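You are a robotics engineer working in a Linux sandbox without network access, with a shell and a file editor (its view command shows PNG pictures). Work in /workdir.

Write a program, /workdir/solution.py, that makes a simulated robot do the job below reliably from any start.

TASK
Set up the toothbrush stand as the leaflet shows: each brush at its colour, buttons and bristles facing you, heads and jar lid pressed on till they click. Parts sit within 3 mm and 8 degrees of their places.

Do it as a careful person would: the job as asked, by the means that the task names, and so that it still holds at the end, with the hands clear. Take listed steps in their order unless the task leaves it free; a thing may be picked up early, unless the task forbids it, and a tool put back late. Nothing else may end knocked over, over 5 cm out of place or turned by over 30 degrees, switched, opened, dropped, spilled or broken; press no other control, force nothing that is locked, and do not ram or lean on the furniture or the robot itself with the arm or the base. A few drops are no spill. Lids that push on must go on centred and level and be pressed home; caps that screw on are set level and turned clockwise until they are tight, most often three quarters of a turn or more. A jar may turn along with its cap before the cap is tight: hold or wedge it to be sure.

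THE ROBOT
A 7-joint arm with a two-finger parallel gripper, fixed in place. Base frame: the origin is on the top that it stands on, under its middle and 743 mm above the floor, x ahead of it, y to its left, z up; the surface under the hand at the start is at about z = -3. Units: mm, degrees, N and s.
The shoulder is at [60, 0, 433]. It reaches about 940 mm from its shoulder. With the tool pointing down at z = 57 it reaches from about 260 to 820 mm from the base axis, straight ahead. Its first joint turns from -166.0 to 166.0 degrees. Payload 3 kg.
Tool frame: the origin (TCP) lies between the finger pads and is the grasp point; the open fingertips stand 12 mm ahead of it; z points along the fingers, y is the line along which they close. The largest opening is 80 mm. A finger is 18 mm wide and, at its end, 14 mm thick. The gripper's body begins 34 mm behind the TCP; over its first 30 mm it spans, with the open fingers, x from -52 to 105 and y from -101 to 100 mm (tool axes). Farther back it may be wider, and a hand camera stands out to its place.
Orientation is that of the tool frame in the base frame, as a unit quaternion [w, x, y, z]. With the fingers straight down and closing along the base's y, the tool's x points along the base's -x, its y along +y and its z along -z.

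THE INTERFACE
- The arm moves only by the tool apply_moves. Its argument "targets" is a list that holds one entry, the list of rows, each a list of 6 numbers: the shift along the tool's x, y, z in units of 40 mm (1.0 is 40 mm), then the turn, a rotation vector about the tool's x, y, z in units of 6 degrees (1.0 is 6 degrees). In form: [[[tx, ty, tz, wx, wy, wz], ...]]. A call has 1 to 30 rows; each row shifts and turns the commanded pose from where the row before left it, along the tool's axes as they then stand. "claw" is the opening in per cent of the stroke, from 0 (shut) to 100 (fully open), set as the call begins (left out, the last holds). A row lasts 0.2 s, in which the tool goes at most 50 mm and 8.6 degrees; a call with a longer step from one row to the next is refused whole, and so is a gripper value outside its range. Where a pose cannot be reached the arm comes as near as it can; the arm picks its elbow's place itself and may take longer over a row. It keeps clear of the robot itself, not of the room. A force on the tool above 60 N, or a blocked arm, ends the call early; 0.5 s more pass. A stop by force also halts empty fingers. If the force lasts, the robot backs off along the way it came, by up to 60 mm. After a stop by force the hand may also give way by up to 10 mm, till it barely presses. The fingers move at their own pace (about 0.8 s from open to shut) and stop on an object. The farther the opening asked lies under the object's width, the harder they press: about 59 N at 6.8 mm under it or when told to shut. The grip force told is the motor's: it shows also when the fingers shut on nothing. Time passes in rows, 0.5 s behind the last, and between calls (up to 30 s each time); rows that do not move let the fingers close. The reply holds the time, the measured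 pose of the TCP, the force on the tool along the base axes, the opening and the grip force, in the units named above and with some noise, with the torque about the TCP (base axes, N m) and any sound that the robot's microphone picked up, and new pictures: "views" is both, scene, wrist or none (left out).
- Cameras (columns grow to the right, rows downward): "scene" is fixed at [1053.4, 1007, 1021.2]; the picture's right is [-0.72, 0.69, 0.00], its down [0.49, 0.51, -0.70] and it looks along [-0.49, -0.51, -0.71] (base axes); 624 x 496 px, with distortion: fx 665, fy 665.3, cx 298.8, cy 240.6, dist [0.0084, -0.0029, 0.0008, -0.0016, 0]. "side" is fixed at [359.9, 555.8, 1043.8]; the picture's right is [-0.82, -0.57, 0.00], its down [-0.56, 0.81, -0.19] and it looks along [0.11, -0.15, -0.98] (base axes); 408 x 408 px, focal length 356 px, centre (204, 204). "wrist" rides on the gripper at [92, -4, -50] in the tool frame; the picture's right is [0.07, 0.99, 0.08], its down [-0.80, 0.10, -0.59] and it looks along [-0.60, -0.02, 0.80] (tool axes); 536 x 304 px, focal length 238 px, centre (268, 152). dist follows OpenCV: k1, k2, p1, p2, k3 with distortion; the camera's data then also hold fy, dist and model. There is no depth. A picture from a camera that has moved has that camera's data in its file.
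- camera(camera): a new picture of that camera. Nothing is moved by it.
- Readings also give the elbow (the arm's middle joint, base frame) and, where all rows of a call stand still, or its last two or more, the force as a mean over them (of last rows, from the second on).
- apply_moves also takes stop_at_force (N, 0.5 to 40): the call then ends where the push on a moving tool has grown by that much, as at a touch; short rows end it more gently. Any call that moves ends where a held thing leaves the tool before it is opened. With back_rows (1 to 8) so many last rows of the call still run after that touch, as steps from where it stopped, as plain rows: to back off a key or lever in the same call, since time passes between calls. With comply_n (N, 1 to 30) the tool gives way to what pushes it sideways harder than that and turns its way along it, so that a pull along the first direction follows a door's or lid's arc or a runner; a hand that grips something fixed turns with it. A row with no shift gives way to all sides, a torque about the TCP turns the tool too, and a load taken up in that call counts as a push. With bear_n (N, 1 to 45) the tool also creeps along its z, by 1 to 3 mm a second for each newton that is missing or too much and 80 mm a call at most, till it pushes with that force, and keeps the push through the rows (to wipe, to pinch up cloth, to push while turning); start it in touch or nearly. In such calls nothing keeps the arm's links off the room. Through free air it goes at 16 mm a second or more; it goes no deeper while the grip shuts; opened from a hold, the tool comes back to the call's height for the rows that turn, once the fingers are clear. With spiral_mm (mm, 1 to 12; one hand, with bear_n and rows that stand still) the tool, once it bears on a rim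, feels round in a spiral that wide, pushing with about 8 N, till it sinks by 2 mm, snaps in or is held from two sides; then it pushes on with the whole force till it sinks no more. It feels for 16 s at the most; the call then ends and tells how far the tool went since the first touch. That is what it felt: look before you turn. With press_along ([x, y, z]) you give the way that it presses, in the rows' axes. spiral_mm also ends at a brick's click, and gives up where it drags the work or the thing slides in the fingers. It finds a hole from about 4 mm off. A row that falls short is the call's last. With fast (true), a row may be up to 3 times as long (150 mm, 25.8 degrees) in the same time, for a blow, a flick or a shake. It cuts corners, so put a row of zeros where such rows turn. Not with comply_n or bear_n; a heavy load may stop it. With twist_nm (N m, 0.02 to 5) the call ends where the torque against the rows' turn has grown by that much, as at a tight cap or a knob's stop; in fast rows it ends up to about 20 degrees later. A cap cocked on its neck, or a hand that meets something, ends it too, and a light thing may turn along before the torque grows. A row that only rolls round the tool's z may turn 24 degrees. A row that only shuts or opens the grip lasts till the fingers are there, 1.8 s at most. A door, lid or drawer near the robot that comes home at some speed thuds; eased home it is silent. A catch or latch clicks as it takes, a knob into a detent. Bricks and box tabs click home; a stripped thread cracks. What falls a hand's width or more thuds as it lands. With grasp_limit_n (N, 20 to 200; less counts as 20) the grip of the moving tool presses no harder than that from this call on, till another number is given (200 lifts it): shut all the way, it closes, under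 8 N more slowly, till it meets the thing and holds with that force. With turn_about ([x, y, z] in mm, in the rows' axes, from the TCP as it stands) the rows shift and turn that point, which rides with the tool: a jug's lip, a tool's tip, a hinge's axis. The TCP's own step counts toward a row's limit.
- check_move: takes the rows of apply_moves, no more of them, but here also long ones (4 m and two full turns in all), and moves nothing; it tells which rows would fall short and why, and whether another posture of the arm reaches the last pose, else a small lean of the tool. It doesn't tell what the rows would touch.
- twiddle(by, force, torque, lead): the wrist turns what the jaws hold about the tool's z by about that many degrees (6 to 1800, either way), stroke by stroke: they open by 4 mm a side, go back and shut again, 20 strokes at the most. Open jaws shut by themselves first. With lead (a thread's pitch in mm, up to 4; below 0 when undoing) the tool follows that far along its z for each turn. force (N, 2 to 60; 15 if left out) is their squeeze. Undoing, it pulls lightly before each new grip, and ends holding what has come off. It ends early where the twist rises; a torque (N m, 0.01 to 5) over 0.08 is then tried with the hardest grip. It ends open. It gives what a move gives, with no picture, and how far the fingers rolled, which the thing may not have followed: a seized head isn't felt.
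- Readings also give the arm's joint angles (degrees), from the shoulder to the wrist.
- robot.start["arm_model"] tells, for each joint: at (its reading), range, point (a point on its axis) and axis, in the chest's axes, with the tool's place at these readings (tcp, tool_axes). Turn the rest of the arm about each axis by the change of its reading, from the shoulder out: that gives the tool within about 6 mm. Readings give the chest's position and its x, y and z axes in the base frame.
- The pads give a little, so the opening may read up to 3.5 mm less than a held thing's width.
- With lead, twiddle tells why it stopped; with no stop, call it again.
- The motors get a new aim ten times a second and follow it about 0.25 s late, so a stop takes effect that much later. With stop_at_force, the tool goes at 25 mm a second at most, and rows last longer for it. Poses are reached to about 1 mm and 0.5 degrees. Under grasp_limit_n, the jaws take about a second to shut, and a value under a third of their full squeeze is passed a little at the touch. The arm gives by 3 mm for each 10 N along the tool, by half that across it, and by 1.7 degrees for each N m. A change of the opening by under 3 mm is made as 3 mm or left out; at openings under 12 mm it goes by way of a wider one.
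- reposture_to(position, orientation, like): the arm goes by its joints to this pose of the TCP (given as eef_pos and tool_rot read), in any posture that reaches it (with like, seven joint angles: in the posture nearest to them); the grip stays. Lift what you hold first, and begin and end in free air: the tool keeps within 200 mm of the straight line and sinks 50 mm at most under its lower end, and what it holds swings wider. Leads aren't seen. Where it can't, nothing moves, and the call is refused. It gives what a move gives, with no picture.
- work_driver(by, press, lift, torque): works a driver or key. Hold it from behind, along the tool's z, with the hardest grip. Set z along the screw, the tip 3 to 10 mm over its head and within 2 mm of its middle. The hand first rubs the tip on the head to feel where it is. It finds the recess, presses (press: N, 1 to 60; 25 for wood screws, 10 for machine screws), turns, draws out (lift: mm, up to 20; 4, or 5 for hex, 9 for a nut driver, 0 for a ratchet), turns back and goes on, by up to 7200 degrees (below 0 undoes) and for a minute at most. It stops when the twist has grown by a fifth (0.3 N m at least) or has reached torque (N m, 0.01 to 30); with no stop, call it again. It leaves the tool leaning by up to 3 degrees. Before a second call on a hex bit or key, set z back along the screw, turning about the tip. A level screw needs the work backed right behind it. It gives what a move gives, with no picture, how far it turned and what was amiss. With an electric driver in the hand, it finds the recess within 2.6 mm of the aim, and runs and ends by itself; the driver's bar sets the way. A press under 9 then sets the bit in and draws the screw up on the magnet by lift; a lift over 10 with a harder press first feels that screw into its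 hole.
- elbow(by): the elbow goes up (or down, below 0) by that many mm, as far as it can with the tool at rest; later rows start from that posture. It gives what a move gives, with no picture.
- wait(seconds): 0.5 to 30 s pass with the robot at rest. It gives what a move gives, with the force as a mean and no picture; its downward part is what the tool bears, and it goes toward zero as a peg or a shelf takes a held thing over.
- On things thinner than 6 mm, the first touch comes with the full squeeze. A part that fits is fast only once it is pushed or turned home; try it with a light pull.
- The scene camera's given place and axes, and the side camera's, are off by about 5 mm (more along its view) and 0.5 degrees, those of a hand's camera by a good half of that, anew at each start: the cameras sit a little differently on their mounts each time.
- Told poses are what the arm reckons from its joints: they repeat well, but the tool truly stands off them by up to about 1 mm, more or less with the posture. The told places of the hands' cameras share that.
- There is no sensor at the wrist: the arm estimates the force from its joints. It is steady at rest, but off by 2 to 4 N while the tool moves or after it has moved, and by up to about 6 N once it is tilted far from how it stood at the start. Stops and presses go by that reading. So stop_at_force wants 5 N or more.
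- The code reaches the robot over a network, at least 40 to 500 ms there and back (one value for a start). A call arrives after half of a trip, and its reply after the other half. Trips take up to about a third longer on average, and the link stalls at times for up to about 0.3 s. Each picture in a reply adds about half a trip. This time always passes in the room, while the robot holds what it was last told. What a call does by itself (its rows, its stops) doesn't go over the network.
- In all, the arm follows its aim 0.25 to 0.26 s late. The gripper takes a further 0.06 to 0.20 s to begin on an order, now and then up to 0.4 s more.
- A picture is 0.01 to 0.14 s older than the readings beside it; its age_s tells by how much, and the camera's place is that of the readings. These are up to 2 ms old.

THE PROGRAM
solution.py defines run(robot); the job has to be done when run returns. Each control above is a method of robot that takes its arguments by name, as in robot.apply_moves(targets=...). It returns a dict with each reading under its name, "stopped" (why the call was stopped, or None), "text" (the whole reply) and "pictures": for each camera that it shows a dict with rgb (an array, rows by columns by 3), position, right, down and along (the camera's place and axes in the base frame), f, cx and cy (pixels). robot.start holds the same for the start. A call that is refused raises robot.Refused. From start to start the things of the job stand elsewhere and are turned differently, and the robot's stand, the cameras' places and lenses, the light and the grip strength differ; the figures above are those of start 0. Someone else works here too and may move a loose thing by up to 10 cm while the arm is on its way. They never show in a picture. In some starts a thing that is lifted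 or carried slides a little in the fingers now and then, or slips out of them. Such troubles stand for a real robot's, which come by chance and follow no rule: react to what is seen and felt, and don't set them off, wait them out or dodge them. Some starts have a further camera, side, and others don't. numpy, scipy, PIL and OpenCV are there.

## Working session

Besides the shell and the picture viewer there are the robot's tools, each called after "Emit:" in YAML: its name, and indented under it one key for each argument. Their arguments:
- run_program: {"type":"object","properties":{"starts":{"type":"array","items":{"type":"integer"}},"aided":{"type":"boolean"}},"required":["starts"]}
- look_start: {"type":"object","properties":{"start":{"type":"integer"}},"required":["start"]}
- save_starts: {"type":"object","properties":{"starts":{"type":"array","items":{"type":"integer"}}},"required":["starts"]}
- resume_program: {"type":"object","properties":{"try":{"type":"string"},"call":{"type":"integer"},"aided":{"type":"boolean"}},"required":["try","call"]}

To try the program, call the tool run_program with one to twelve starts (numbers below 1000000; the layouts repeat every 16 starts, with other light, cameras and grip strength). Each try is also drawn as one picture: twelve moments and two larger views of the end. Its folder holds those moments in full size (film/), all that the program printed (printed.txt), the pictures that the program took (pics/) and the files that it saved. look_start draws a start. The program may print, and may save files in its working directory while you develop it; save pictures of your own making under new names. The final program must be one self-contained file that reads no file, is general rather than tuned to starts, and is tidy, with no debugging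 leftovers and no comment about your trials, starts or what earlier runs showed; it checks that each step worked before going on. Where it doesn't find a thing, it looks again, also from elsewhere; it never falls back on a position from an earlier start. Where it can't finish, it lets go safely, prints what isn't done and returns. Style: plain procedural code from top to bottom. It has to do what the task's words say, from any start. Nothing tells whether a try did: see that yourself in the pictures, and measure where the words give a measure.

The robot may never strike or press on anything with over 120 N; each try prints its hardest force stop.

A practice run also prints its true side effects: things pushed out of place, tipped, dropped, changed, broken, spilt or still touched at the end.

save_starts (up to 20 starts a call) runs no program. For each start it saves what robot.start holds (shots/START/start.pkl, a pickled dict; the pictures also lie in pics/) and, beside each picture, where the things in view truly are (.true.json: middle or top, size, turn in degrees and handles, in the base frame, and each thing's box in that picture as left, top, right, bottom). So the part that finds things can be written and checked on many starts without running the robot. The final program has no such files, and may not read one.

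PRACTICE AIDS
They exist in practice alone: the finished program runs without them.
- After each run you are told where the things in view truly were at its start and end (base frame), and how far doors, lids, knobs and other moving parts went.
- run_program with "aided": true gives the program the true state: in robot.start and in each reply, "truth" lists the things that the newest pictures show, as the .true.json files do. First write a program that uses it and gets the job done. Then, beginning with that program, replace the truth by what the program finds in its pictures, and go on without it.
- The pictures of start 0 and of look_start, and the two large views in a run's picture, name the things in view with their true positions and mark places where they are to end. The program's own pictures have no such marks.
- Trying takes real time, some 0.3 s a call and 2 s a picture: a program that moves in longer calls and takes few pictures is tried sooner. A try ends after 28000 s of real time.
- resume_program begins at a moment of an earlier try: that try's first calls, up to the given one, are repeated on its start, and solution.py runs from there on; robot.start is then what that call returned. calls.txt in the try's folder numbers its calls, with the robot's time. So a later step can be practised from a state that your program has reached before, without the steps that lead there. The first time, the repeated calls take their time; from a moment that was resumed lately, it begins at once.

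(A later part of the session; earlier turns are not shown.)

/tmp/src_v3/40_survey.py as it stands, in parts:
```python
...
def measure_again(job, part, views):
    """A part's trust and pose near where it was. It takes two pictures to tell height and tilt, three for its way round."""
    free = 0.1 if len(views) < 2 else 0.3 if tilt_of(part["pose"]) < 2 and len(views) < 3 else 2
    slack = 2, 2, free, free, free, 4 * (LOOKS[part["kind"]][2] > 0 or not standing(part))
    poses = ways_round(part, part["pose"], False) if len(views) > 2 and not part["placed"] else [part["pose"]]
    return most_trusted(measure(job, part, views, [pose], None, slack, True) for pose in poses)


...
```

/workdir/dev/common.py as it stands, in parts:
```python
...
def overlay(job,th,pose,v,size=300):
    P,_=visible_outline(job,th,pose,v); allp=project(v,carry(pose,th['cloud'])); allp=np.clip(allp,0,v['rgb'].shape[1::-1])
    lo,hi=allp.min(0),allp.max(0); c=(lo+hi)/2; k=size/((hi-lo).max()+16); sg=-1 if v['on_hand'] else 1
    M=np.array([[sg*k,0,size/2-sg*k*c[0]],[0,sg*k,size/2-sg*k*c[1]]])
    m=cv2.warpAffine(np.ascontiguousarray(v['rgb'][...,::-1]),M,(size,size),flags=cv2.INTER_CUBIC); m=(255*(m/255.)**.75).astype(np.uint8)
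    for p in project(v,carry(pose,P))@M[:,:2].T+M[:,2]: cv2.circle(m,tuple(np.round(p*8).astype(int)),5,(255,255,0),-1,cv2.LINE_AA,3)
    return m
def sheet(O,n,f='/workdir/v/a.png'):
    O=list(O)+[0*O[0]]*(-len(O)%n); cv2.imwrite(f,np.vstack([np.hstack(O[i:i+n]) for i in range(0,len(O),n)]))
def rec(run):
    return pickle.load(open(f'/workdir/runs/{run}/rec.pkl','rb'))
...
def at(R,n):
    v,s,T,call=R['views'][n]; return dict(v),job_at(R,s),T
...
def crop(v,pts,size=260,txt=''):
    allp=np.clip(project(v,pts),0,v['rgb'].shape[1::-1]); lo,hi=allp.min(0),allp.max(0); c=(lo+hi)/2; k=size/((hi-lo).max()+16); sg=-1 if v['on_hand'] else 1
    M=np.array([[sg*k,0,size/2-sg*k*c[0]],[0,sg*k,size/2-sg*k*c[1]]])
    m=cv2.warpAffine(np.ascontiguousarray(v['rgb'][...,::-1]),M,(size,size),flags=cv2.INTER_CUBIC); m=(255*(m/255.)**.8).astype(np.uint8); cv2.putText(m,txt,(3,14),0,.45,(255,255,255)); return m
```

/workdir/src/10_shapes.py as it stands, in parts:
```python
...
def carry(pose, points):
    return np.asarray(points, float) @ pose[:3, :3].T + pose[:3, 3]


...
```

Emit:
run_program:
  starts: [32,33,35,36,40,44]
  aided: true

```text
start 32: the program ran to its end; ended at 2262 s after 737 calls; force stops 2, the hardest at 75 N; side effects: none; picture: runs/016_start32/film.png
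truly, at the start (base frame, mm): toothbrush stand middle [432.0, 279.0, 16.0], turned -154.0 degrees; white brush rail middle [206.0, 361.0, 15.0], turned 107.0 degrees; red toothbrush handle middle [677.0, 336.0, 77.0], turned -39.0 degrees; red toothbrush head middle [741.0, 437.0, 44.0], turned -176.0 degrees; yellow toothbrush handle middle [733.0, 349.0, 77.0], turned -162.0 degrees; yellow toothbrush head middle [629.0, 398.0, 44.0], turned -159.0 degrees; green toothbrush handle middle [621.0, 323.0, 77.0], turned -167.0 degrees; green toothbrush head middle [664.0, 391.0, 44.0], turned 170.0 degrees; blue toothbrush handle middle [789.0, 362.0, 77.0], turned 23.0 degrees; blue toothbrush head middle [721.0, 412.0, 44.0], turned -150.0 degrees; teal rinsing cup middle [62.0, 278.0, 44.0], turned -170.0 degrees; pink toothpaste tube middle [156.0, 282.0, 62.0], turned 40.0 degrees; orange sand timer middle [24.0, 339.0, 42.0], turned -50.0 degrees; white floss pick jar middle [97.0, 353.0, 27.0], turned 113.0 degrees; bamboo jar lid middle [54.0, 435.0, 15.0], turned 66.0 degrees; brush stand leaflet middle [382.0, 46.0, 129.0], turned -171.0 degrees
truly, at the end (base frame, mm): toothbrush stand middle [431.0, 279.0, 16.0], turned -153.0 degrees; white brush rail middle [448.0, 246.0, 22.0], turned -153.0 degrees; red toothbrush handle middle [529.0, 283.0, 85.0], turned -151.0 degrees; red toothbrush head middle [528.0, 285.0, 176.0], turned -154.0 degrees; yellow toothbrush handle middle [410.0, 270.0, 27.0], turned -64.0 degrees; yellow toothbrush head middle [330.0, 227.0, 26.0], turned -64.0 degrees; green toothbrush handle middle [406.0, 236.0, 86.0], turned -141.0 degrees; green toothbrush head middle [381.0, 246.0, 172.0], turned -146.0 degrees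; blue toothbrush handle middle [370.0, 204.0, 85.0], turned -153.0 degrees; blue toothbrush head middle [369.0, 206.0, 176.0], turned -152.0 degrees; teal rinsing cup middle [486.0, 355.0, 50.0], turned -107.0 degrees; pink toothpaste tube middle [439.0, 319.0, 70.0], turned -154.0 degrees; orange sand timer middle [388.0, 294.0, 50.0], turned -5.0 degrees; white floss pick jar middle [332.0, 266.0, 35.0], turned -170.0 degrees; bamboo jar lid middle [332.0, 266.0, 58.0], turned -117.0 degrees; brush stand leaflet middle [382.0, 46.0, 129.0], turned -171.0 degrees
DROP yellow handle [699. 284.  56.]
Setback: the yellow handle slipped out of the fingers
DROP tube [367. 325.  48.]
Setback: the tube slipped out of the fingers
Setback: the arm met something on its way
Setback: the yellow handle is not where it was
Setback: the yellow head was not found
Setback: the fingers met something at the yellow handle
Setback: the yellow handle is not where it was
Setback: the yellow handle is not where it was
Setback: the fingers missed the yellow handle
Setback: the green head is not where it was
Setback: the green head is not where it was
Setback: the green head is not where it was
Setback: the green head is not where it was
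Setback: the green head is not where it was
Setback: the green head is not where it was
Setback: the green head is not where it was
Setback: the green head is not where it was
Setback: the arm met something on its way
Not fitted: yellow handle, green handle, yellow head, green head, cup
WORST xy,z,yaw,tilt [ 90.9 115.6  89.   90. ] yellow handle [67.1  5.  89.  90. ] green handle [18.  1. 12. 16.] yellow head [ 90.9 115.6  89.   90. ] green head [25.3  3.6  7.  16. ] cup [14.8  3.7  0.  70. ]
calls 737 pics 215 cpu 821

start 33: the program ran to its end; ended at 1197 s after 511 calls; force stops 0; side effects: none; picture: runs/016_start33/film.png
truly, at the start (base frame, mm): toothbrush stand middle [398.0, 458.0, 11.0], turned -163.0 degrees; white brush rail middle [134.0, 428.0, 10.0], turned 83.0 degrees; red toothbrush handle middle [771.0, 418.0, 70.0], turned 87.0 degrees; red toothbrush head middle [649.0, 449.0, 38.0], turned -144.0 degrees; yellow toothbrush handle middle [660.0, 403.0, 70.0], turned 45.0 degrees; yellow toothbrush head middle [744.0, 515.0, 38.0], turned -147.0 degrees; green toothbrush handle middle [602.0, 365.0, 70.0], turned 15.0 degrees; green toothbrush head middle [609.0, 450.0, 38.0], turned -125.0 degrees; blue toothbrush handle middle [715.0, 410.0, 70.0], turned 117.0 degrees; blue toothbrush head middle [694.0, 494.0, 38.0], turned -173.0 degrees; teal rinsing cup middle [3.0, 381.0, 38.0], turned 62.0 degrees; pink toothpaste tube middle [66.0, 375.0, 56.0], turned 131.0 degrees; orange sand timer middle [8.0, 469.0, 36.0], turned -81.0 degrees; white floss pick jar middle [71.0, 468.0, 22.0], turned -12.0 degrees; bamboo jar lid middle [33.0, 525.0, 10.0], turned 71.0 degrees; rinsing things board middle [63.0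, 429.0, -3.0], turned 169.0 degrees
truly, at the end (base frame, mm): toothbrush stand middle [398.0, 458.0, 11.0], turned -163.0 degrees; white brush rail middle [409.0, 424.0, 17.0], turned -163.0 degrees; red toothbrush handle middle [492.0, 447.0, 78.0], turned -160.0 degrees; red toothbrush head middle [491.0, 449.0, 166.0], turned -162.0 degrees; yellow toothbrush handle middle [436.0, 431.0, 78.0], turned -164.0 degrees; yellow toothbrush head middle [436.0, 433.0, 166.0], turned -162.0 degrees; green toothbrush handle middle [382.0, 412.0, 78.0], turned -164.0 degrees; green toothbrush head middle [382.0, 414.0, 166.0], turned -163.0 degrees; blue toothbrush handle middle [327.0, 396.0, 78.0], turned -162.0 degrees; blue toothbrush head middle [326.0, 398.0, 166.0], turned -164.0 degrees; teal rinsing cup middle [476.0, 515.0, 45.0], turned -132.0 degrees; pink toothpaste tube middle [102.0, 351.0, 11.0], turned 21.0 degrees; orange sand timer middle [8.0, 469.0, 36.0], turned -81.0 degrees; white floss pick jar middle [71.0, 468.0, 22.0], turned -12.0 degrees; bamboo jar lid middle [33.0, 525.0, 10.0], turned 71.0 degrees; rinsing things board middle [63.0, 429.0, -3.0], turned 169.0 degrees
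DROP yellow handle [464. 426.  48.]
Setback: the yellow handle slipped out of the fingers
DROP tube [ 91. 375.  32.]
Setback: the tube slipped out of the fingers
Setback: the tube slipped out of the fingers
Setback: the tube slipped out of the fingers
Setback: the tube slipped out of the fingers
Setback: the tube slipped out of the fingers
Setback: the arm fell short of its goal
Setback: the arm fell short of its goal
Setback: the arm fell short of its goal
Setback: the arm fell short of its goal
Setback: the arm fell short of its goal
Setback: the arm fell short of its goal
Not fitted: tube, timer, jar, lid
WORST xy,z,yaw,tilt [351.7  34.4   4.   99. ] tube [341.5  20.2   4.   99. ] timer [351.7   6.2   0.    0. ] jar [230.8   6.2   0.    0. ] lid [68.5 34.4  0.   0. ]
calls 511 pics 114 cpu 150

start 35: the program ran to its end; ended at 1139 s after 436 calls; force stops 0; side effects: none; picture: runs/016_start35/film.png
truly, at the start (base frame, mm): toothbrush stand middle [559.0, 130.0, 11.0], turned 137.0 degrees; white brush rail middle [374.0, 304.0, 10.0], turned 61.0 degrees; red toothbrush handle middle [780.0, -8.0, 70.0], turned 143.0 degrees; red toothbrush head middle [812.0, 50.0, 38.0], turned 81.0 degrees; yellow toothbrush handle middle [745.0, 35.0, 70.0], turned 48.0 degrees; yellow toothbrush head middle [789.0, 70.0, 38.0], turned 142.0 degrees; green toothbrush handle middle [815.0, -51.0, 70.0], turned -105.0 degrees; green toothbrush head middle [862.0, -18.0, 38.0], turned 148.0 degrees; blue toothbrush handle middle [849.0, -93.0, 70.0], turned 153.0 degrees; blue toothbrush head middle [898.0, -31.0, 38.0], turned 166.0 degrees; teal rinsing cup middle [220.0, 354.0, 38.0], turned -44.0 degrees; pink toothpaste tube middle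 [264.0, 325.0, 55.0], turned -101.0 degrees; orange sand timer middle [245.0, 438.0, 36.0], turned -84.0 degrees; white floss pick jar middle [294.0, 387.0, 22.0], turned 112.0 degrees; bamboo jar lid middle [278.0, 471.0, 10.0], turned 117.0 degrees; brush stand leaflet middle [425.0, -79.0, 125.0], turned 134.0 degrees
truly, at the end (base frame, mm): toothbrush stand middle [559.0, 130.0, 11.0], turned 137.0 degrees; white brush rail middle [535.0, 104.0, 17.0], turned 137.0 degrees; red toothbrush handle middle [594.0, 44.0, 77.0], turned 136.0 degrees; red toothbrush head middle [596.0, 46.0, 164.0], turned 136.0 degrees; yellow toothbrush handle middle [553.0, 83.0, 77.0], turned 137.0 degrees; yellow toothbrush head middle [829.0, 83.0, 8.0], turned 103.0 degrees; green toothbrush handle middle [512.0, 123.0, 77.0], turned 135.0 degrees; green toothbrush head middle [513.0, 124.0, 164.0], turned 137.0 degrees; blue toothbrush handle middle [471.0, 160.0, 77.0], turned 137.0 degrees; blue toothbrush head middle [472.0, 162.0, 164.0], turned 138.0 degrees; teal rinsing cup middle [220.0, 354.0, 38.0], turned -44.0 degrees; pink toothpaste tube middle [264.0, 325.0, 55.0], turned -101.0 degrees; orange sand timer middle [245.0, 438.0, 36.0], turned -84.0 degrees; white floss pick jar middle [294.0, 387.0, 22.0], turned 112.0 degrees; bamboo jar lid middle [278.0, 471.0, 10.0], turned 117.0 degrees; toothbrush board middle [819.0, -11.0, 3.0], turned 129.0 degrees
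DROP green handle [770. -17.  37.]
Setback: the green handle slipped out of the fingers
DROP blue handle [771.   9.  47.]
Setback: the blue handle slipped out of the fingers
Setback: the fingers missed the yellow head
Setback: the fingers missed the yellow head
Setback: the fingers met something at the yellow head
Setback: the fingers met something at the yellow head
Setback: the fingers met something at the yellow head
Setback: the fingers met something at the yellow head
Setback: the fingers met something at the yellow head
Setback: the fingers met something at the yellow head
Setback: the fingers met something at the yellow head
Setback: the fingers missed the yellow head
Not fitted: yellow head, cup, tube, timer, jar, lid
WORST xy,z,yaw,tilt [500.8 128.5  58.   91. ] rail [0.4 2.  0.  0. ] yellow head [274.5 128.5  34.   91. ] cup [500.8   6.    0.    0. ] tube [383.   6.  58.   0.] timer [409.9   6.    0.    0. ] jar [279.9   6.    0.    0. ] lid [85.5 34.1  0.   0. ]
calls 436 pics 118 cpu 227

start 36: the program ran to its end; ended at 1169 s after 475 calls; force stops 0; side effects: none; picture: runs/016_start36/film.png
truly, at the start (base frame, mm): toothbrush stand middle [329.0, 354.0, 13.0], turned 134.0 degrees; white brush rail middle [265.0, 626.0, 12.0], turned 61.0 degrees; red toothbrush handle middle [591.0, 89.0, 70.0], turned 124.0 degrees; red toothbrush head middle [686.0, 101.0, 39.0], turned 162.0 degrees; yellow toothbrush handle middle [558.0, 132.0, 70.0], turned 21.0 degrees; yellow toothbrush head middle [619.0, 163.0, 39.0], turned 125.0 degrees; green toothbrush handle middle [624.0, 45.0, 70.0], turned 29.0 degrees; green toothbrush head middle [627.0, 113.0, 39.0], turned 131.0 degrees; blue toothbrush handle middle [525.0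, 176.0, 70.0], turned -177.0 degrees; blue toothbrush head middle [589.0, 209.0, 39.0], turned 120.0 degrees; teal rinsing cup middle [109.0, 639.0, 39.0], turned 73.0 degrees; pink toothpaste tube middle [193.0, 604.0, 57.0], turned -146.0 degrees; orange sand timer middle [144.0, 705.0, 38.0], turned -34.0 degrees; white floss pick jar middle [221.0, 701.0, 24.0], turned 173.0 degrees; bamboo jar lid middle [177.0, 752.0, 12.0], turned 141.0 degrees; brush stand leaflet middle [140.0, 194.0, 126.0], turned 129.0 degrees
truly, at the end (base frame, mm): toothbrush stand middle [328.0, 354.0, 13.0], turned 135.0 degrees; white brush rail middle [303.0, 330.0, 18.0], turned 135.0 degrees; red toothbrush handle middle [360.0, 268.0, 78.0], turned 132.0 degrees; red toothbrush head middle [362.0, 269.0, 164.0], turned 134.0 degrees; yellow toothbrush handle middle [322.0, 308.0, 78.0], turned 136.0 degrees; yellow toothbrush head middle [323.0, 310.0, 164.0], turned 134.0 degrees; green toothbrush handle middle [281.0, 347.0, 78.0], turned 131.0 degrees; green toothbrush head middle [283.0, 348.0, 164.0], turned 135.0 degrees; blue toothbrush handle middle [241.0, 388.0, 78.0], turned 135.0 degrees; blue toothbrush head middle [243.0, 389.0, 164.0], turned 134.0 degrees; teal rinsing cup middle [413.0, 313.0, 46.0], turned -1.0 degrees; pink toothpaste tube middle [367.0, 360.0, 63.0], turned 135.0 degrees; orange sand timer middle [330.0, 398.0, 45.0], turned 59.0 degrees; white floss pick jar middle [287.0, 439.0, 30.0], turned -153.0 degrees; bamboo jar lid middle [287.0, 439.0, 52.0], turned -119.0 degrees; brush stand leaflet middle [140.0, 194.0, 126.0], turned 129.0 degrees
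DROP blue head [315. 384. 150.]
Setback: the blue head slipped out of the fingers
DROP tube [215. 578.  36.]
Setback: the tube slipped out of the fingers
Setback: the tube is not where it was
Setback: the jar is not where it was
DROP lid [242. 580.  56.]
Setback: the lid slipped out of the fingers
The stand is set up.
WORST xy,z,yaw,tilt [1.6 1.1 4.  0. ]
calls 475 pics 102 cpu 215

start 40: the program ran to its end; ended at 1201 s after 512 calls; force stops 0; side effects: none; picture: runs/016_start40/film.png
truly, at the start (base frame, mm): toothbrush stand middle [389.0, 370.0, 11.0], turned 145.0 degrees; white brush rail middle [260.0, 576.0, 10.0], turned 49.0 degrees; red toothbrush handle middle [525.0, 182.0, 71.0], turned 120.0 degrees; red toothbrush head middle [659.0, 129.0, 38.0], turned 135.0 degrees; yellow toothbrush handle middle [633.0, 53.0, 71.0], turned 156.0 degrees; yellow toothbrush head middle [701.0, 114.0, 38.0], turned 152.0 degrees; green toothbrush handle middle [597.0, 96.0, 71.0], turned -54.0 degrees; green toothbrush head middle [613.0, 213.0, 38.0], turned 141.0 degrees; blue toothbrush handle middle [561.0, 139.0, 71.0], turned -130.0 degrees; blue toothbrush head middle [579.0, 215.0, 38.0], turned 80.0 degrees; teal rinsing cup middle [120.0, 631.0, 39.0], turned 130.0 degrees; pink toothpaste tube middle [189.0, 581.0, 56.0], turned -2.0 degrees; orange sand timer middle [141.0, 688.0, 37.0], turned 64.0 degrees; white floss pick jar middle [218.0, 657.0, 23.0], turned 54.0 degrees; bamboo jar lid middle [233.0, 728.0, 10.0], turned 27.0 degrees; toothbrush board middle [601.0, 136.0, 3.0], turned 130.0 degrees
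truly, at the end (base frame, mm): toothbrush stand middle [389.0, 370.0, 11.0], turned 145.0 degrees; white brush rail middle [370.0, 341.0, 17.0], turned 145.0 degrees; red toothbrush handle middle [439.0, 289.0, 78.0], turned 146.0 degrees; red toothbrush head middle [440.0, 290.0, 167.0], turned 145.0 degrees; yellow toothbrush handle middle [392.0, 323.0, 78.0], turned 146.0 degrees; yellow toothbrush head middle [393.0, 325.0, 167.0], turned 145.0 degrees; green toothbrush handle middle [345.0, 355.0, 78.0], turned 146.0 degrees; green toothbrush head middle [346.0, 357.0, 167.0], turned 144.0 degrees; blue toothbrush handle middle [298.0, 388.0, 78.0], turned 145.0 degrees; blue toothbrush head middle [299.0, 390.0, 167.0], turned 146.0 degrees; teal rinsing cup middle [483.0, 344.0, 46.0], turned 66.0 degrees; pink toothpaste tube middle [427.0, 383.0, 63.0], turned -34.0 degrees; orange sand timer middle [383.0, 415.0, 44.0], turned 171.0 degrees; white floss pick jar middle [332.0, 449.0, 30.0], turned 91.0 degrees; bamboo jar lid middle [332.0, 449.0, 52.0], turned -87.0 degrees; brush stand leaflet middle [157.0, 258.0, 125.0], turned 135.0 degrees
DROP red handle [540. 191.  40.]
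Setback: the red handle slipped out of the fingers
DROP green handle [446. 179.  40.]
Setback: the green handle slipped out of the fingers
DROP red head [618. 139.  45.]
Setback: the red head slipped out of the fingers
Setback: the fingers met something at the red head
Setback: the fingers met something at the red head
Setback: the jar is not where it was
Setback: the jar is not where it was
The stand is set up.
WORST xy,z,yaw,tilt [1.7 0.7 1.  0. ]
calls 512 pics 120 cpu 128

start 44: the program ran to its end; ended at 1232 s after 508 calls; force stops 0; side effects: none; picture: runs/016_start44/film.png
truly, at the start (base frame, mm): toothbrush stand middle [482.0, 161.0, 17.0], turned 118.0 degrees; white brush rail middle [392.0, 479.0, 16.0], turned 51.0 degrees; red toothbrush handle middle [650.0, -92.0, 75.0], turned 11.0 degrees; red toothbrush head middle [699.0, -80.0, 44.0], turned 121.0 degrees; yellow toothbrush handle middle [678.0, -138.0, 75.0], turned -83.0 degrees; yellow toothbrush head middle [647.0, 51.0, 44.0], turned 128.0 degrees; green toothbrush handle middle [592.0, 1.0, 75.0], turned 137.0 degrees; green toothbrush head middle [733.0, -93.0, 44.0], turned 133.0 degrees; blue toothbrush handle middle [605.0, -70.0, 75.0], turned 42.0 degrees; blue toothbrush head middle [670.0, 3.0, 44.0], turned 142.0 degrees; teal rinsing cup middle [244.0, 518.0, 43.0], turned 176.0 degrees; pink toothpaste tube middle [302.0, 465.0, 61.0], turned -174.0 degrees; orange sand timer middle [312.0, 573.0, 42.0], turned -82.0 degrees; white floss pick jar middle [353.0, 549.0, 28.0], turned 67.0 degrees; bamboo jar lid middle [384.0, 619.0, 16.0], turned -149.0 degrees; toothbrush board middle [659.0, -54.0, 9.0], turned 122.0 degrees
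truly, at the end (base frame, mm): toothbrush stand middle [482.0, 161.0, 17.0], turned 118.0 degrees; white brush rail middle [452.0, 145.0, 23.0], turned 118.0 degrees; red toothbrush handle middle [490.0, 68.0, 83.0], turned 117.0 degrees; red toothbrush head middle [491.0, 69.0, 169.0], turned 118.0 degrees; yellow toothbrush handle middle [464.0, 118.0, 83.0], turned 117.0 degrees; yellow toothbrush head middle [466.0, 119.0, 169.0], turned 118.0 degrees; green toothbrush handle middle [437.0, 168.0, 83.0], turned 118.0 degrees; green toothbrush head middle [439.0, 169.0, 169.0], turned 119.0 degrees; blue toothbrush handle middle [410.0, 217.0, 83.0], turned 118.0 degrees; blue toothbrush head middle [412.0, 218.0, 169.0], turned 118.0 degrees; teal rinsing cup middle [551.0, 97.0, 51.0], turned 115.0 degrees; pink toothpaste tube middle [520.0, 155.0, 68.0], turned -62.0 degrees; orange sand timer middle [496.0, 202.0, 49.0], turned -63.0 degrees; white floss pick jar middle [467.0, 255.0, 35.0], turned 95.0 degrees; bamboo jar lid middle [467.0, 255.0, 57.0], turned -149.0 degrees; brush stand leaflet middle [213.0, 169.0, 131.0], turned 127.0 degrees
DROP green handle [499.  99.  56.]
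Setback: the green handle slipped out of the fingers
DROP blue head [581. 121. 143.]
Setback: the blue head slipped out of the fingers
DROP tube [315. 452.  40.]
Setback: the tube slipped out of the fingers
The stand is set up.
WORST xy,z,yaw,tilt [1.5 1.2 1.  0. ]
calls 508 pics 114 cpu 91
```

```bash
cd /workdir && cat > sh.sh <<'E'
#!/bin/sh
# sh.sh run fromcall tocall [grep] [width]
awk -v a=$2 -v b=$3 '$1>=a&&$1<=b' /workdir/runs/$1/log.txt | sed 's/ apply / /; s/stop_at_force/saf/; s/grasp_limit_n/gl/; s/views=wrist/pic/; s/press_along=([^)]*)//; s/: the force on the tool.*//; s/  */ /g; s/ P\[[^]]*\] TRUE/ TRUE/; s/claw=100.00//' | grep -E "${4:-.}" | cut -c1-${5:-160}
E
chmod +x sh.sh; grep '!!' runs/016_start32/log.txt | head -4; n=$(grep "arm met" runs/016_start32/log.txt | head -1 | awk '{print $1}'); ./sh.sh 016_start32 $((n-9)) $((n+2)) | grep -v " fit "; head -c 900 runs/016_start32/texts.txt
```

```text
  59   !! Trouble('the yellow handle slipped out of the fingers')
 270   !! Trouble('the tube slipped out of the fingers')
 391   !! Trouble('the arm met something on its way')
 413   !! Trouble('the yellow handle is not where it was')
 382 . n1 pic p[474.2 240.3 330.2] F[-0.7 0.1 -1.1] gap80.0 g0 q[124 18 -99 137 42 55 60] =v87
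 382 again yellow handle (v87) -> (0.57 P[472.2 256.7 13.2 y-154.9 t1.6]) TRUE[476 257 14 y-154 t0]
 382 /size_up -> (v87 True) TRUE[475 259 138 y-155 t0]
 382 pick_up yellow head T[0.0 0.0 58.4 s-90.0 l0.0] v87 P[474.1 255.7 137.5 y-151.4 t0.5]
 383 . elbow n0 by=100 p[474.2 240.7 330.4] F[-0.7 1.7 -1. ] gap80.0 g0 
 384 . n6 claw=36.68 p[473.8 256. 241.2] F[-1.9 0. -1.5] gap29.4 g0 
 385 . n1 pic p[473.9 256. 241.5] F[-1.8 0. -1.6] gap29.4 g0 q[101 24 -67 138 36 38 68] =v88
 386 . n2 p[474.9 256.5 229.8] F[-0.4 0.2 0.4] gap29.4 g0 
 387 . n10 saf=7 p[474.6 256.5 195.6] F[ 0. 2.1 -0.7] gap29.4 g0 
 388 . n4 claw=0 gl=200 p[474.6 256.5 195.7] F[-0.1 2.1 -0.6] gap10.8 g46 
 389 . n5 p[474.7 256.6 225.1] F[-0.4 -0.9 -2. ] gap10.8 g45 
 389 /pick_up -> None TRUE[475 259 168 y-156 t0]
 389 put_down P[696.0 264.0 6.8 y0.0 t0.0]
 390 . elbow n0 by=100 p[474.5 256.4 225.5] F[-2.1 0.7 0.8] gap10.8 g45 
 391 . n30 p[666. 306.6 200.2] F[1.1 1.8 3.6] gap11.2 g45 stopped in row 25
 391 !! Trouble('the arm met something on its way')
 391 back_off 
 392 . n3 p[665.2 306.5 195.1] F[-1. 1.2 -0.9] gap11.2 g45 
 393 . n4 p[665. 306.7 210.5] F[-0.3 1. -1.8] gap11.2 g45 
 393 put_down P[474.0 255.8 137.4 y-155.3 t0.6]
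clock: 659.3
eef_pos: [375.0, 325.9, 110.9]
tool_rot: [-0.001, 0.367, 0.93, 0.0]
ft_force: [-1.1, 2.2, 1.2]
mean force: [-1.2, 1.93, 1.09]
torque: [-0.33, -0.1, 0.01]
finger_gap: 38.4
grip_force: 5.7
joint angles: [77.8, 30.1, -24.0, 140.0, 45.0, 16.9, 56.0]
elbow: [139.9, 211.1, 668.9]
joints allow a turn about the tool's z of: [80.0, -340.0]
chest position: [0.0, -0.1, 433.0]
chest axes: [[1.0, 0.0, 0.0], [0.0, 1.0, 0.0], [0.0, 0.0, 1.0]]
stopped in row 3: the held thing left the tool; the commanded pose is now the measured one

clock: 870.0
eef_pos: [666.0, 306.6, 200.2]
tool_rot: [0.021, -0.53, 0.848, 0.003]
ft_force: [1.1, 1.8, 3.6]
torque: [-0.18, 0.07, -0.18]
finger_gap: 11.2
grip_force: 45.0
joint angles: [25.5, 38.6, 1.4, 98.6, -0.5, 40.5, -37.0]
elbow: [295.1, 114.1, 629.1]
joints allow a turn about the tool's z of: [180.0, -200.0]
chest position: [-0.2, -0.2, 433.0]
chest axes
```

```bash
cd /workdir && grep '!!' runs/016_start33/log.txt | awk '{printf "%s ",$1}'; echo; n=$(grep "tube slipped" runs/016_start33/log.txt | sed -n 2p | awk '{print $1}'); ./sh.sh 016_start33 $((n-12)) $((n)) | grep -v " fit [^t]"; n=$(grep "fell short" runs/016_start33/log.txt | sed -n 1p | awk '{print $1}'); ./sh.sh 016_start33 $((n-5)) $((n)) | grep -v " fit [^t]"; grep -h "short\|stopped" runs/016_start33/texts.txt | tail -2 | cut -c1-400
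```

```text
58 248 313 338 364 389 409 429 449 469 489 509 
 301 . n1 pic p[ 34.2 373.6 232. ] F[-0.1 -1.5 1.4] gap79.9 g0 q[ 75 0 20 151 -6 43 104] =v72
 301 again tube (v70 v71 v72) -> (0.20 P[106.2 327.7 3.6 y-4.5 t13.4]) TRUE[99 351 -12 y16 t99]
 301 again blue handle (v70 v71 v72) -> (0.85 P[327.5 395.4 9.4 y-161.4 t0.9]) TRUE[327 396 9 y-162 t0]
 301 again jar (v70 v71 v72) -> (0.97 P[72.0 467.5 1.7 y-0.0 t0.4]) TRUE[71 468 2 y-12 t0]
 301 again timer (v70 v71 v72) -> (0.93 P[8.8 467.6 1.1 y-30.3 t0.3]) TRUE[8 469 2 y-81 t0]
 301 again lid (v70 v71 v72) -> (0.87 P[34.1 523.4 1.7 y-0.0 t0.5]) TRUE[33 525 2 y71 t0]
 301 search tube 3 views (280) -> (0.15 P[95.8 355.8 -9.1 y17.2 t0.0]) TRUE[99 351 -12 y16 t99]
 301 search tube 3 views (280 True) -> (0.95 P[114.8 300.0 19.5 y-163.2 t98.7]) TRUE[99 351 -12 y16 t99]
 301 /take_stock -> None 5s
 301 next_part -> tube
 301 size_up tube P[114.8 300.0 19.5 y-163.2 t98.7]
 302 . n5  p[117.4 330.4 214. ] F[3. 1.6 1. ] gap79.9 g0 
 303 . n1 pic p[117.1 330.3 213.8] F[2.8 1.5 0.8] gap79.9 g0 q[ 73 -6 7 165 30 25 56] =v73
 303 fit tube (v73) P[114.8 300.0 19.5 y-163.2 t98.7] -> P[114.5 299.7 19.5 y-163.2 t98.7] 0.98 TRUE[99 351 -12 y16 t99]
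 303 fit timer (v73) P[8.8 467.6 1.1 y-30.3 t0.3] -> P[8.4 467.4 1.1 y-30.3 t0.3] 0.88 TRUE[8 469 2 y-81 t0]
 303 /size_up -> (v73 True) TRUE[99 351 -12 y16 t99]
 303 plan tube P[114.5 299.7 19.5 y-163.2 t98.7]
 303 aside_move tube () P[114.5 299.7 19.5 y-163.2 t98.7] -> (0.07 P[-0.7 11.9 82.8 y92.5 t82.5] P[120.0 408.0 0.9 y-30.0 t0.0]) TRUE[99 351 -12 y16 t99] 3s
 303 /plan -> (tube P[-0.7 11.9 82.8 y92.5 t82.5] P[120.0 408.0 0.9 y-30.0 t0.0] False) TRUE[99 351 -12 y16 t99] 4s
 303 pick_up tube P[-0.7 11.9 82.8 y92.5 t82.5] v73 P[114.5 299.7 19.5 y-163.2 t98.7]
 304 . n30 claw=62.38 p[ 96. 369.9 91.6] F[ 1.9 -0.9 0.1] gap48.8 g0 
 305 . n7 claw=62.38 p[ 91.2 379.4 63.7] F[ 0. -1.1 1.3] gap48.8 g0 
 306 . n1 pic p[ 91.2 379.5 63.5] F[ 0.3 -0.8 1. ] gap48.8 g0 q[ 74 32 1 148 -47 2 -164] =v74
 306 fit tube (v74) P[114.5 299.7 19.5 y-163.2 t98.7] -> P[113.3 301.3 19.5 y-163.3 t98.7] 0.54 TRUE[99 351 -12 y16 t99]
 306 again tube (v74) -> (0.57 P[113.3 301.3 19.5 y-163.3 t98.7]) TRUE[99 351 -12 y16 t99]
 306 fit tube (v73 v74) P[113.3 301.3 19.5 y-163.3 t98.7] -> P[114.2 300.0 19.3 y-163.3 t99.7] 0.66 TRUE[99 351 -12 y16 t99]
 307 . n2 p[ 91.4 380.3 50.2] F[ 0.4 -1.3 0.4] gap48.8 g0 
 308 . n18 saf=7 p[ 91. 380.9 17.5] F[2. 0.8 0.8] gap48.8 g0 
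 309 . n3 claw=57.00 gl=20 p[ 91. 381. 17.4] F[2.1 0.9 0.7] gap46.0 g0 
 310 . n3 claw=53.00 gl=20 p[ 91. 381. 17.4] F[1.9 0.8 0.7] gap41.8 g0 
 311 . n3 claw=49.00 gl=20 p[ 90.9 381. 18.8] F[ 2.1 -0.4 0.8] gap39.2 g1 
 312 . n3 claw=45.00 gl=20 p[ 90.8 381.7 20.2] F[ 0. -1.6 8.4] gap36.3 g5 
 313 . n5 p[ 90.8 381.1 30.8] F[ 1.3 -0.3 0.1] gap35.2 g0 stopped in row 3: the held thing left the tool 
 313 !! Trouble('the tube slipped out of the fingers')
 313 back_off 
 404 . n1 pic p[119.5 344.2 214.7] F[ 0.8 -1.6 0.1] gap80.1 g0 q[-59 6 136 162 17 27 84] =v93
 404 fit tube (v93) P[121.4 301.2 19.9 y-158.3 t99.0] -> P[120.8 300.7 19.9 y-158.4 t99.0] 0.91 TRUE[102 351 -12 y21 t99]
 404 /size_up -> (v93 True) TRUE[102 351 -12 y21 t99]
 404 plan tube P[120.8 300.7 19.9 y-158.4 t99.0]
 404 aside_move tube () P[120.8 300.7 19.9 y-158.4 t99.0] -> (0.05 P[-0.7 11.9 82.8 y92.7 t82.5] P[120.0 408.0 0.9 y-30.0 t0.0]) TRUE[102 351 -12 y21 t99] 3s
 404 /plan -> (tube P[-0.7 11.9 82.8 y92.7 t82.5] P[120.0 408.0 0.9 y-30.0 t0.0] False) TRUE[102 351 -12 y21 t99] 3s
 404 pick_up tube P[-0.7 11.9 82.8 y92.7 t82.5] v93 P[120.8 300.7 19.9 y-158.4 t99.0]
 405 . elbow n0 by=100 p[119.5 344.2 214.7] F[ 0.9 -1.5 0.1] gap80.1 g0 
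 406 . n30 claw=62.37 p[ 97.5 370. 101.4] F[-0.1 1. 0.4] gap49.1 g0 
 407 . n10 claw=62.37 p[ 94.2 376.1 86.4] F[-0.2 0. 0.2] gap49.1 g0 
 408 . n6 claw=62.37 p[ 93.6 376.7 86.2] F[-0.5 -1.1 0.8] gap49.1 g0 
 409 . n5 claw=62.37 p[ 92.8 377.5 86.1] F[ 0.2 -1. -1.9] gap49.1 g0 
 409 !! Trouble('the arm fell short of its goal')
 409 back_off 
stopped in row 3: the held thing left the tool; the commanded pose is now the measured one
stopped in row 3: the held thing left the tool; the commanded pose is now the measured one
```

```bash
cd /workdir && ./sh.sh 016_start32 370 381 "again|search|take_stock|plan|check_fit|next_part" 150 | tail -22; for r in 35 36 40; do echo; grep '!!' runs/016_start$r/log.txt | awk '{printf "%s ",$1}'; done
```

```text
 375 again cup (v83 v84 v85) -> (0.87 P[499.7 348.3 13.4 y16.6 t0.1]) TRUE[501 349 14 y-153 t0]
 375 again tube (v83 v84 v85) -> (0.80 P[437.4 317.9 14.2 y25.9 t0.1]) TRUE[438 318 14 y-154 t0]
 375 again red handle (v83 v84 v85) -> (0.73 P[528.3 282.9 15.5 y-150.9 t0.0]) TRUE[529 283 14 y-151 t0]
 375 again yellow handle (v83 v84 v85) -> (0.72 P[472.8 259.1 13.2 y-153.9 t1.6]) TRUE[476 257 14 y-154 t0]
 375 again green handle (v83 v84 v85) -> (0.77 P[421.9 227.8 15.1 y-153.6 t0.6]) TRUE[423 229 14 y-153 t0]
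 375 again blue handle (v83 v84 v85) -> (0.79 P[369.9 204.1 14.4 y-151.9 t0.2]) TRUE[370 204 14 y-153 t0]
 375 again timer (v83 v84 v85) -> (0.88 P[387.2 295.1 13.6 y36.6 t1.4]) TRUE[388 294 14 y-10 t0]
 375 again lid (v83 v84 v85) -> (0.91 P[331.0 264.1 49.8 y176.6 t0.4]) TRUE[332 265 50 y-118 t0]
 375 again red head (v83 v84 v85) -> (0.72 P[528.8 282.4 137.0 y-151.1 t0.7]) TRUE[528 285 138 y-154 t0]
 375 again yellow head (v83 v84 v85) -> (0.83 P[474.7 256.2 137.5 y-152.8 t0.5]) TRUE[475 259 138 y-155 t0]
 375 again green head (v83 v84 v85) -> (0.83 P[421.7 229.2 138.1 y-151.5 t0.5]) TRUE[422 231 138 y-155 t0]
 375 again blue head (v83 v84 v85) -> (0.88 P[369.2 204.0 136.7 y-156.5 t1.4]) TRUE[369 206 138 y-152 t0]
 375 /take_stock -> None
 375 next_part -> yellow handle
 379 plan yellow handle P[471.8 257.2 13.2 y-154.9 t1.6]
 379 /plan -> (yellow head T[0.0 0.0 58.4 s-90.0 l0.0] P[696.0 264.0 6.8 y0.0 t0.0] False) TRUE[476 257 14 y-154 t0] 3s

105 153 306 321 335 349 363 377 391 405 419 434 
195 243 302 356 431 
58 105 216 290 308 414 473 
```

```bash
cd /workdir && ./sh.sh 016_start36 301 302 "pic|fit tube|again|!!"; ./sh.sh 016_start36 354 356 "pic|fit jar|again|!!|size_up"; ./sh.sh 016_start40 412 414 "pic|fit jar|again|!!|size_up";  ./sh.sh 016_start40 470 473 "pic|fit jar|again|!!|size_up|put_in"; ./sh.sh 016_start40 284 290 "pic|saf|pick_up";  ./sh.sh 016_start35 300 335 "pick_up|saf|claw=0|fit yellow head \(v.* v"
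```

```text
 302 . n1 pic p[188.3 565.3 210.4] F[-1.9 0.8 1. ] gap80.0 g0 q[ 86 25 -8 120 -12 37 -75] =v70
 302 fit tube (v70) P[216.8 576.0 3.7 y-88.7 t0.2] -> P[215.8 575.4 3.7 y-88.6 t0.2] 0.47 TRUE[217 575 4 y-89 t0]
 302 again tube (v70) -> (0.43 P[215.8 575.4 3.7 y-88.6 t0.2]) TRUE[217 575 4 y-89 t0]
 302 !! Trouble('the tube is not where it was')
 355 check_fit jar P[288.0 440.1 9.5 y34.5 t0.0]
 356 . n1 pic p[288.5 441.1 78.7] F[-2.8 -0.4 0.9] gap59.6 g0 q[ 37 43 25 117 -26 48 -164] =v81
 356 fit jar (v81) P[288.0 440.1 9.5 y34.5 t0.0] -> P[287.1 439.0 9.5 y34.5 t0.0] 0.55 TRUE[288 440 11 y-153 t0]
 356 again jar (v81) -> (0.39 P[287.1 439.0 9.5 y34.5 t0.0]) TRUE[288 440 11 y-153 t0]
 356 !! Trouble('the jar is not where it was')
 412 . n1 pic p[215.4 637.2 223.6] F[-0.2 0. -1.2] gap79.9 g0 q[ 80 32 -2 108 -20 36 -101] =v96
 412 fit jar (v96) P[217.7 656.5 2.2 y-0.0 t0.0] -> P[217.9 656.8 2.2 y-0.0 t0.0] 0.96 TRUE[218 657 2 y54 t0]
 412 /size_up -> (v96 True) TRUE[218 657 2 y54 t0]
 412 pick_up jar T[0.0 0.0 34.0 s30.0 l28.0] v96 P[217.9 656.8 2.2 y-0.0 t0.0]
 414 . n1 pic p[218.8 657.1 73.2] F[-0.1 0.9 -2.3] gap62.2 g0 q[ 60 68 18 66 2 69 -140] =v97
 414 fit jar (v97) P[217.9 656.8 2.2 y-0.0 t0.0] -> P[217.9 656.5 2.2 y-0.0 t0.1] 0.54 TRUE[218 657 2 y54 t0]
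 414 again jar (v97) -> (0.39 P[217.9 656.5 2.2 y-0.0 t0.1]) TRUE[218 657 2 y54 t0]
 414 !! Trouble('the jar is not where it was')
 472 /put_in -> None TRUE[332 449 9 y89 t0]
 472 check_fit jar P[331.8 448.6 8.5 y35.1 t0.0]
 473 . n1 pic p[332.1 448.5 78.1] F[ 0.3 -0.7 -1.4] gap55.9 g0 q[ 62 45 -1 107 -12 55 -194] =v109
 473 fit jar (v109) P[331.8 448.6 8.5 y35.1 t0.0] -> P[331.8 448.7 8.7 y35.1 t0.0] 0.49 TRUE[332 449 9 y89 t0]
 473 again jar (v109) -> (0.40 P[331.8 448.7 8.7 y35.1 t0.0]) TRUE[332 449 9 y89 t0]
 473 !! Trouble('the jar is not where it was')
 286 . n1 pic p[596.4 145. 213.1] F[-0.8 0.5 -1.4] gap79.9 g0 q[ 10 20 5 131 -33 23 -103] =v68
 286 pick_up red head T[6.4 6.1 64.9 s-125.7 l60.0] v68 P[588.3 128.1 8.2 y142.7 t85.2]
 288 . n1 pic p[628.6 178.9 48.8] F[ 0.7 -0.2 -0.4] gap25.2 g0 q[ 3 59 20 88 -34 63 -188] =v69
 290 . n8 saf=7 p[629.2 177.9 26.5] F[-0.2 -0.7 -0.5] gap25.2 g0 stopped in row 8
 301 pick_up yellow head P[0.8 -12.0 13.8 y-82.9 t90.0] v71 P[801.1 59.9 9.0 y-76.3 t93.2]
 303 fit yellow head (v71 v72) P[800.3 59.6 9.0 y-76.2 t93.2] -> P[799.2 59.2 11.3 y-76.0 t95.5] 0.83 TRUE[836 69 -2 y-76 t94]
 305 . n8 saf=7 p[813.8 62.5 23.7] F[2.2 0.4 2.9] gap23.8 g0 
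 306 . n4 claw=0 gl=200 p[815.3 62.7 26.6] F[0.3 1.3 7.7] gap0.0 g49 
 316 pick_up yellow head P[1.3 -13.4 13.8 y108.4 t90.0] v76 P[800.9 59.1 9.8 y-74.8 t93.9]
 318 fit yellow head (v76 v77) P[801.0 59.2 9.8 y-75.0 t93.9] -> P[801.4 59.3 9.1 y-74.7 t92.3] 0.68 TRUE[835 69 -2 y-74 t94]
 320 . n8 saf=7 p[815.8 62. 23.4] F[-0.1 -1.4 0.9] gap22.1 g0 
 321 . n4 claw=0 gl=200 p[817.1 62.2 25.8] F[ 0.4 -1.2 4.5] gap0.0 g48 
 331 pick_up yellow head P[8.9 -8.1 13.8 y135.0 t90.0] v81 P[797.6 63.1 8.9 y-70.3 t91.5]
 333 fit yellow head (v81 v82) P[797.4 63.0 8.9 y-70.3 t91.5] -> P[797.9 63.2 7.6 y-72.9 t88.9] 0.74 TRUE[831 77 -2 y-71 t91]
 335 . n9 saf=7 p[811.3 67. 25.5] F[-0.3 -0.8 0.2] gap23.2 g0 stopped in row 9
```

```bash
cd /workdir && cat > /tmp/a.py <<'E'
exec(open('/workdir/dev/common.py').read())
O=[];P=[]
for run,n,name in (('016_start36',70,'tube'),('016_start40',97,'jar'),('016_start35',71,'yellow head'),('016_start35',72,'yellow head'),('016_start40',68,'red head')):
    R=rec(run); v,job,T=at(R,n); p=job['things'][name]
    O.append(crop(v,carry(p['pose'],(p['cloud']-p['middle'])*(2 if 'head' in name else 1)+p['middle']),310)); P.append(overlay(job,p,measure_again(job,p,[v])[1],v,310))
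sheet(O+P,5)
E
python /tmp/a.py
```

```text
(no output)
```

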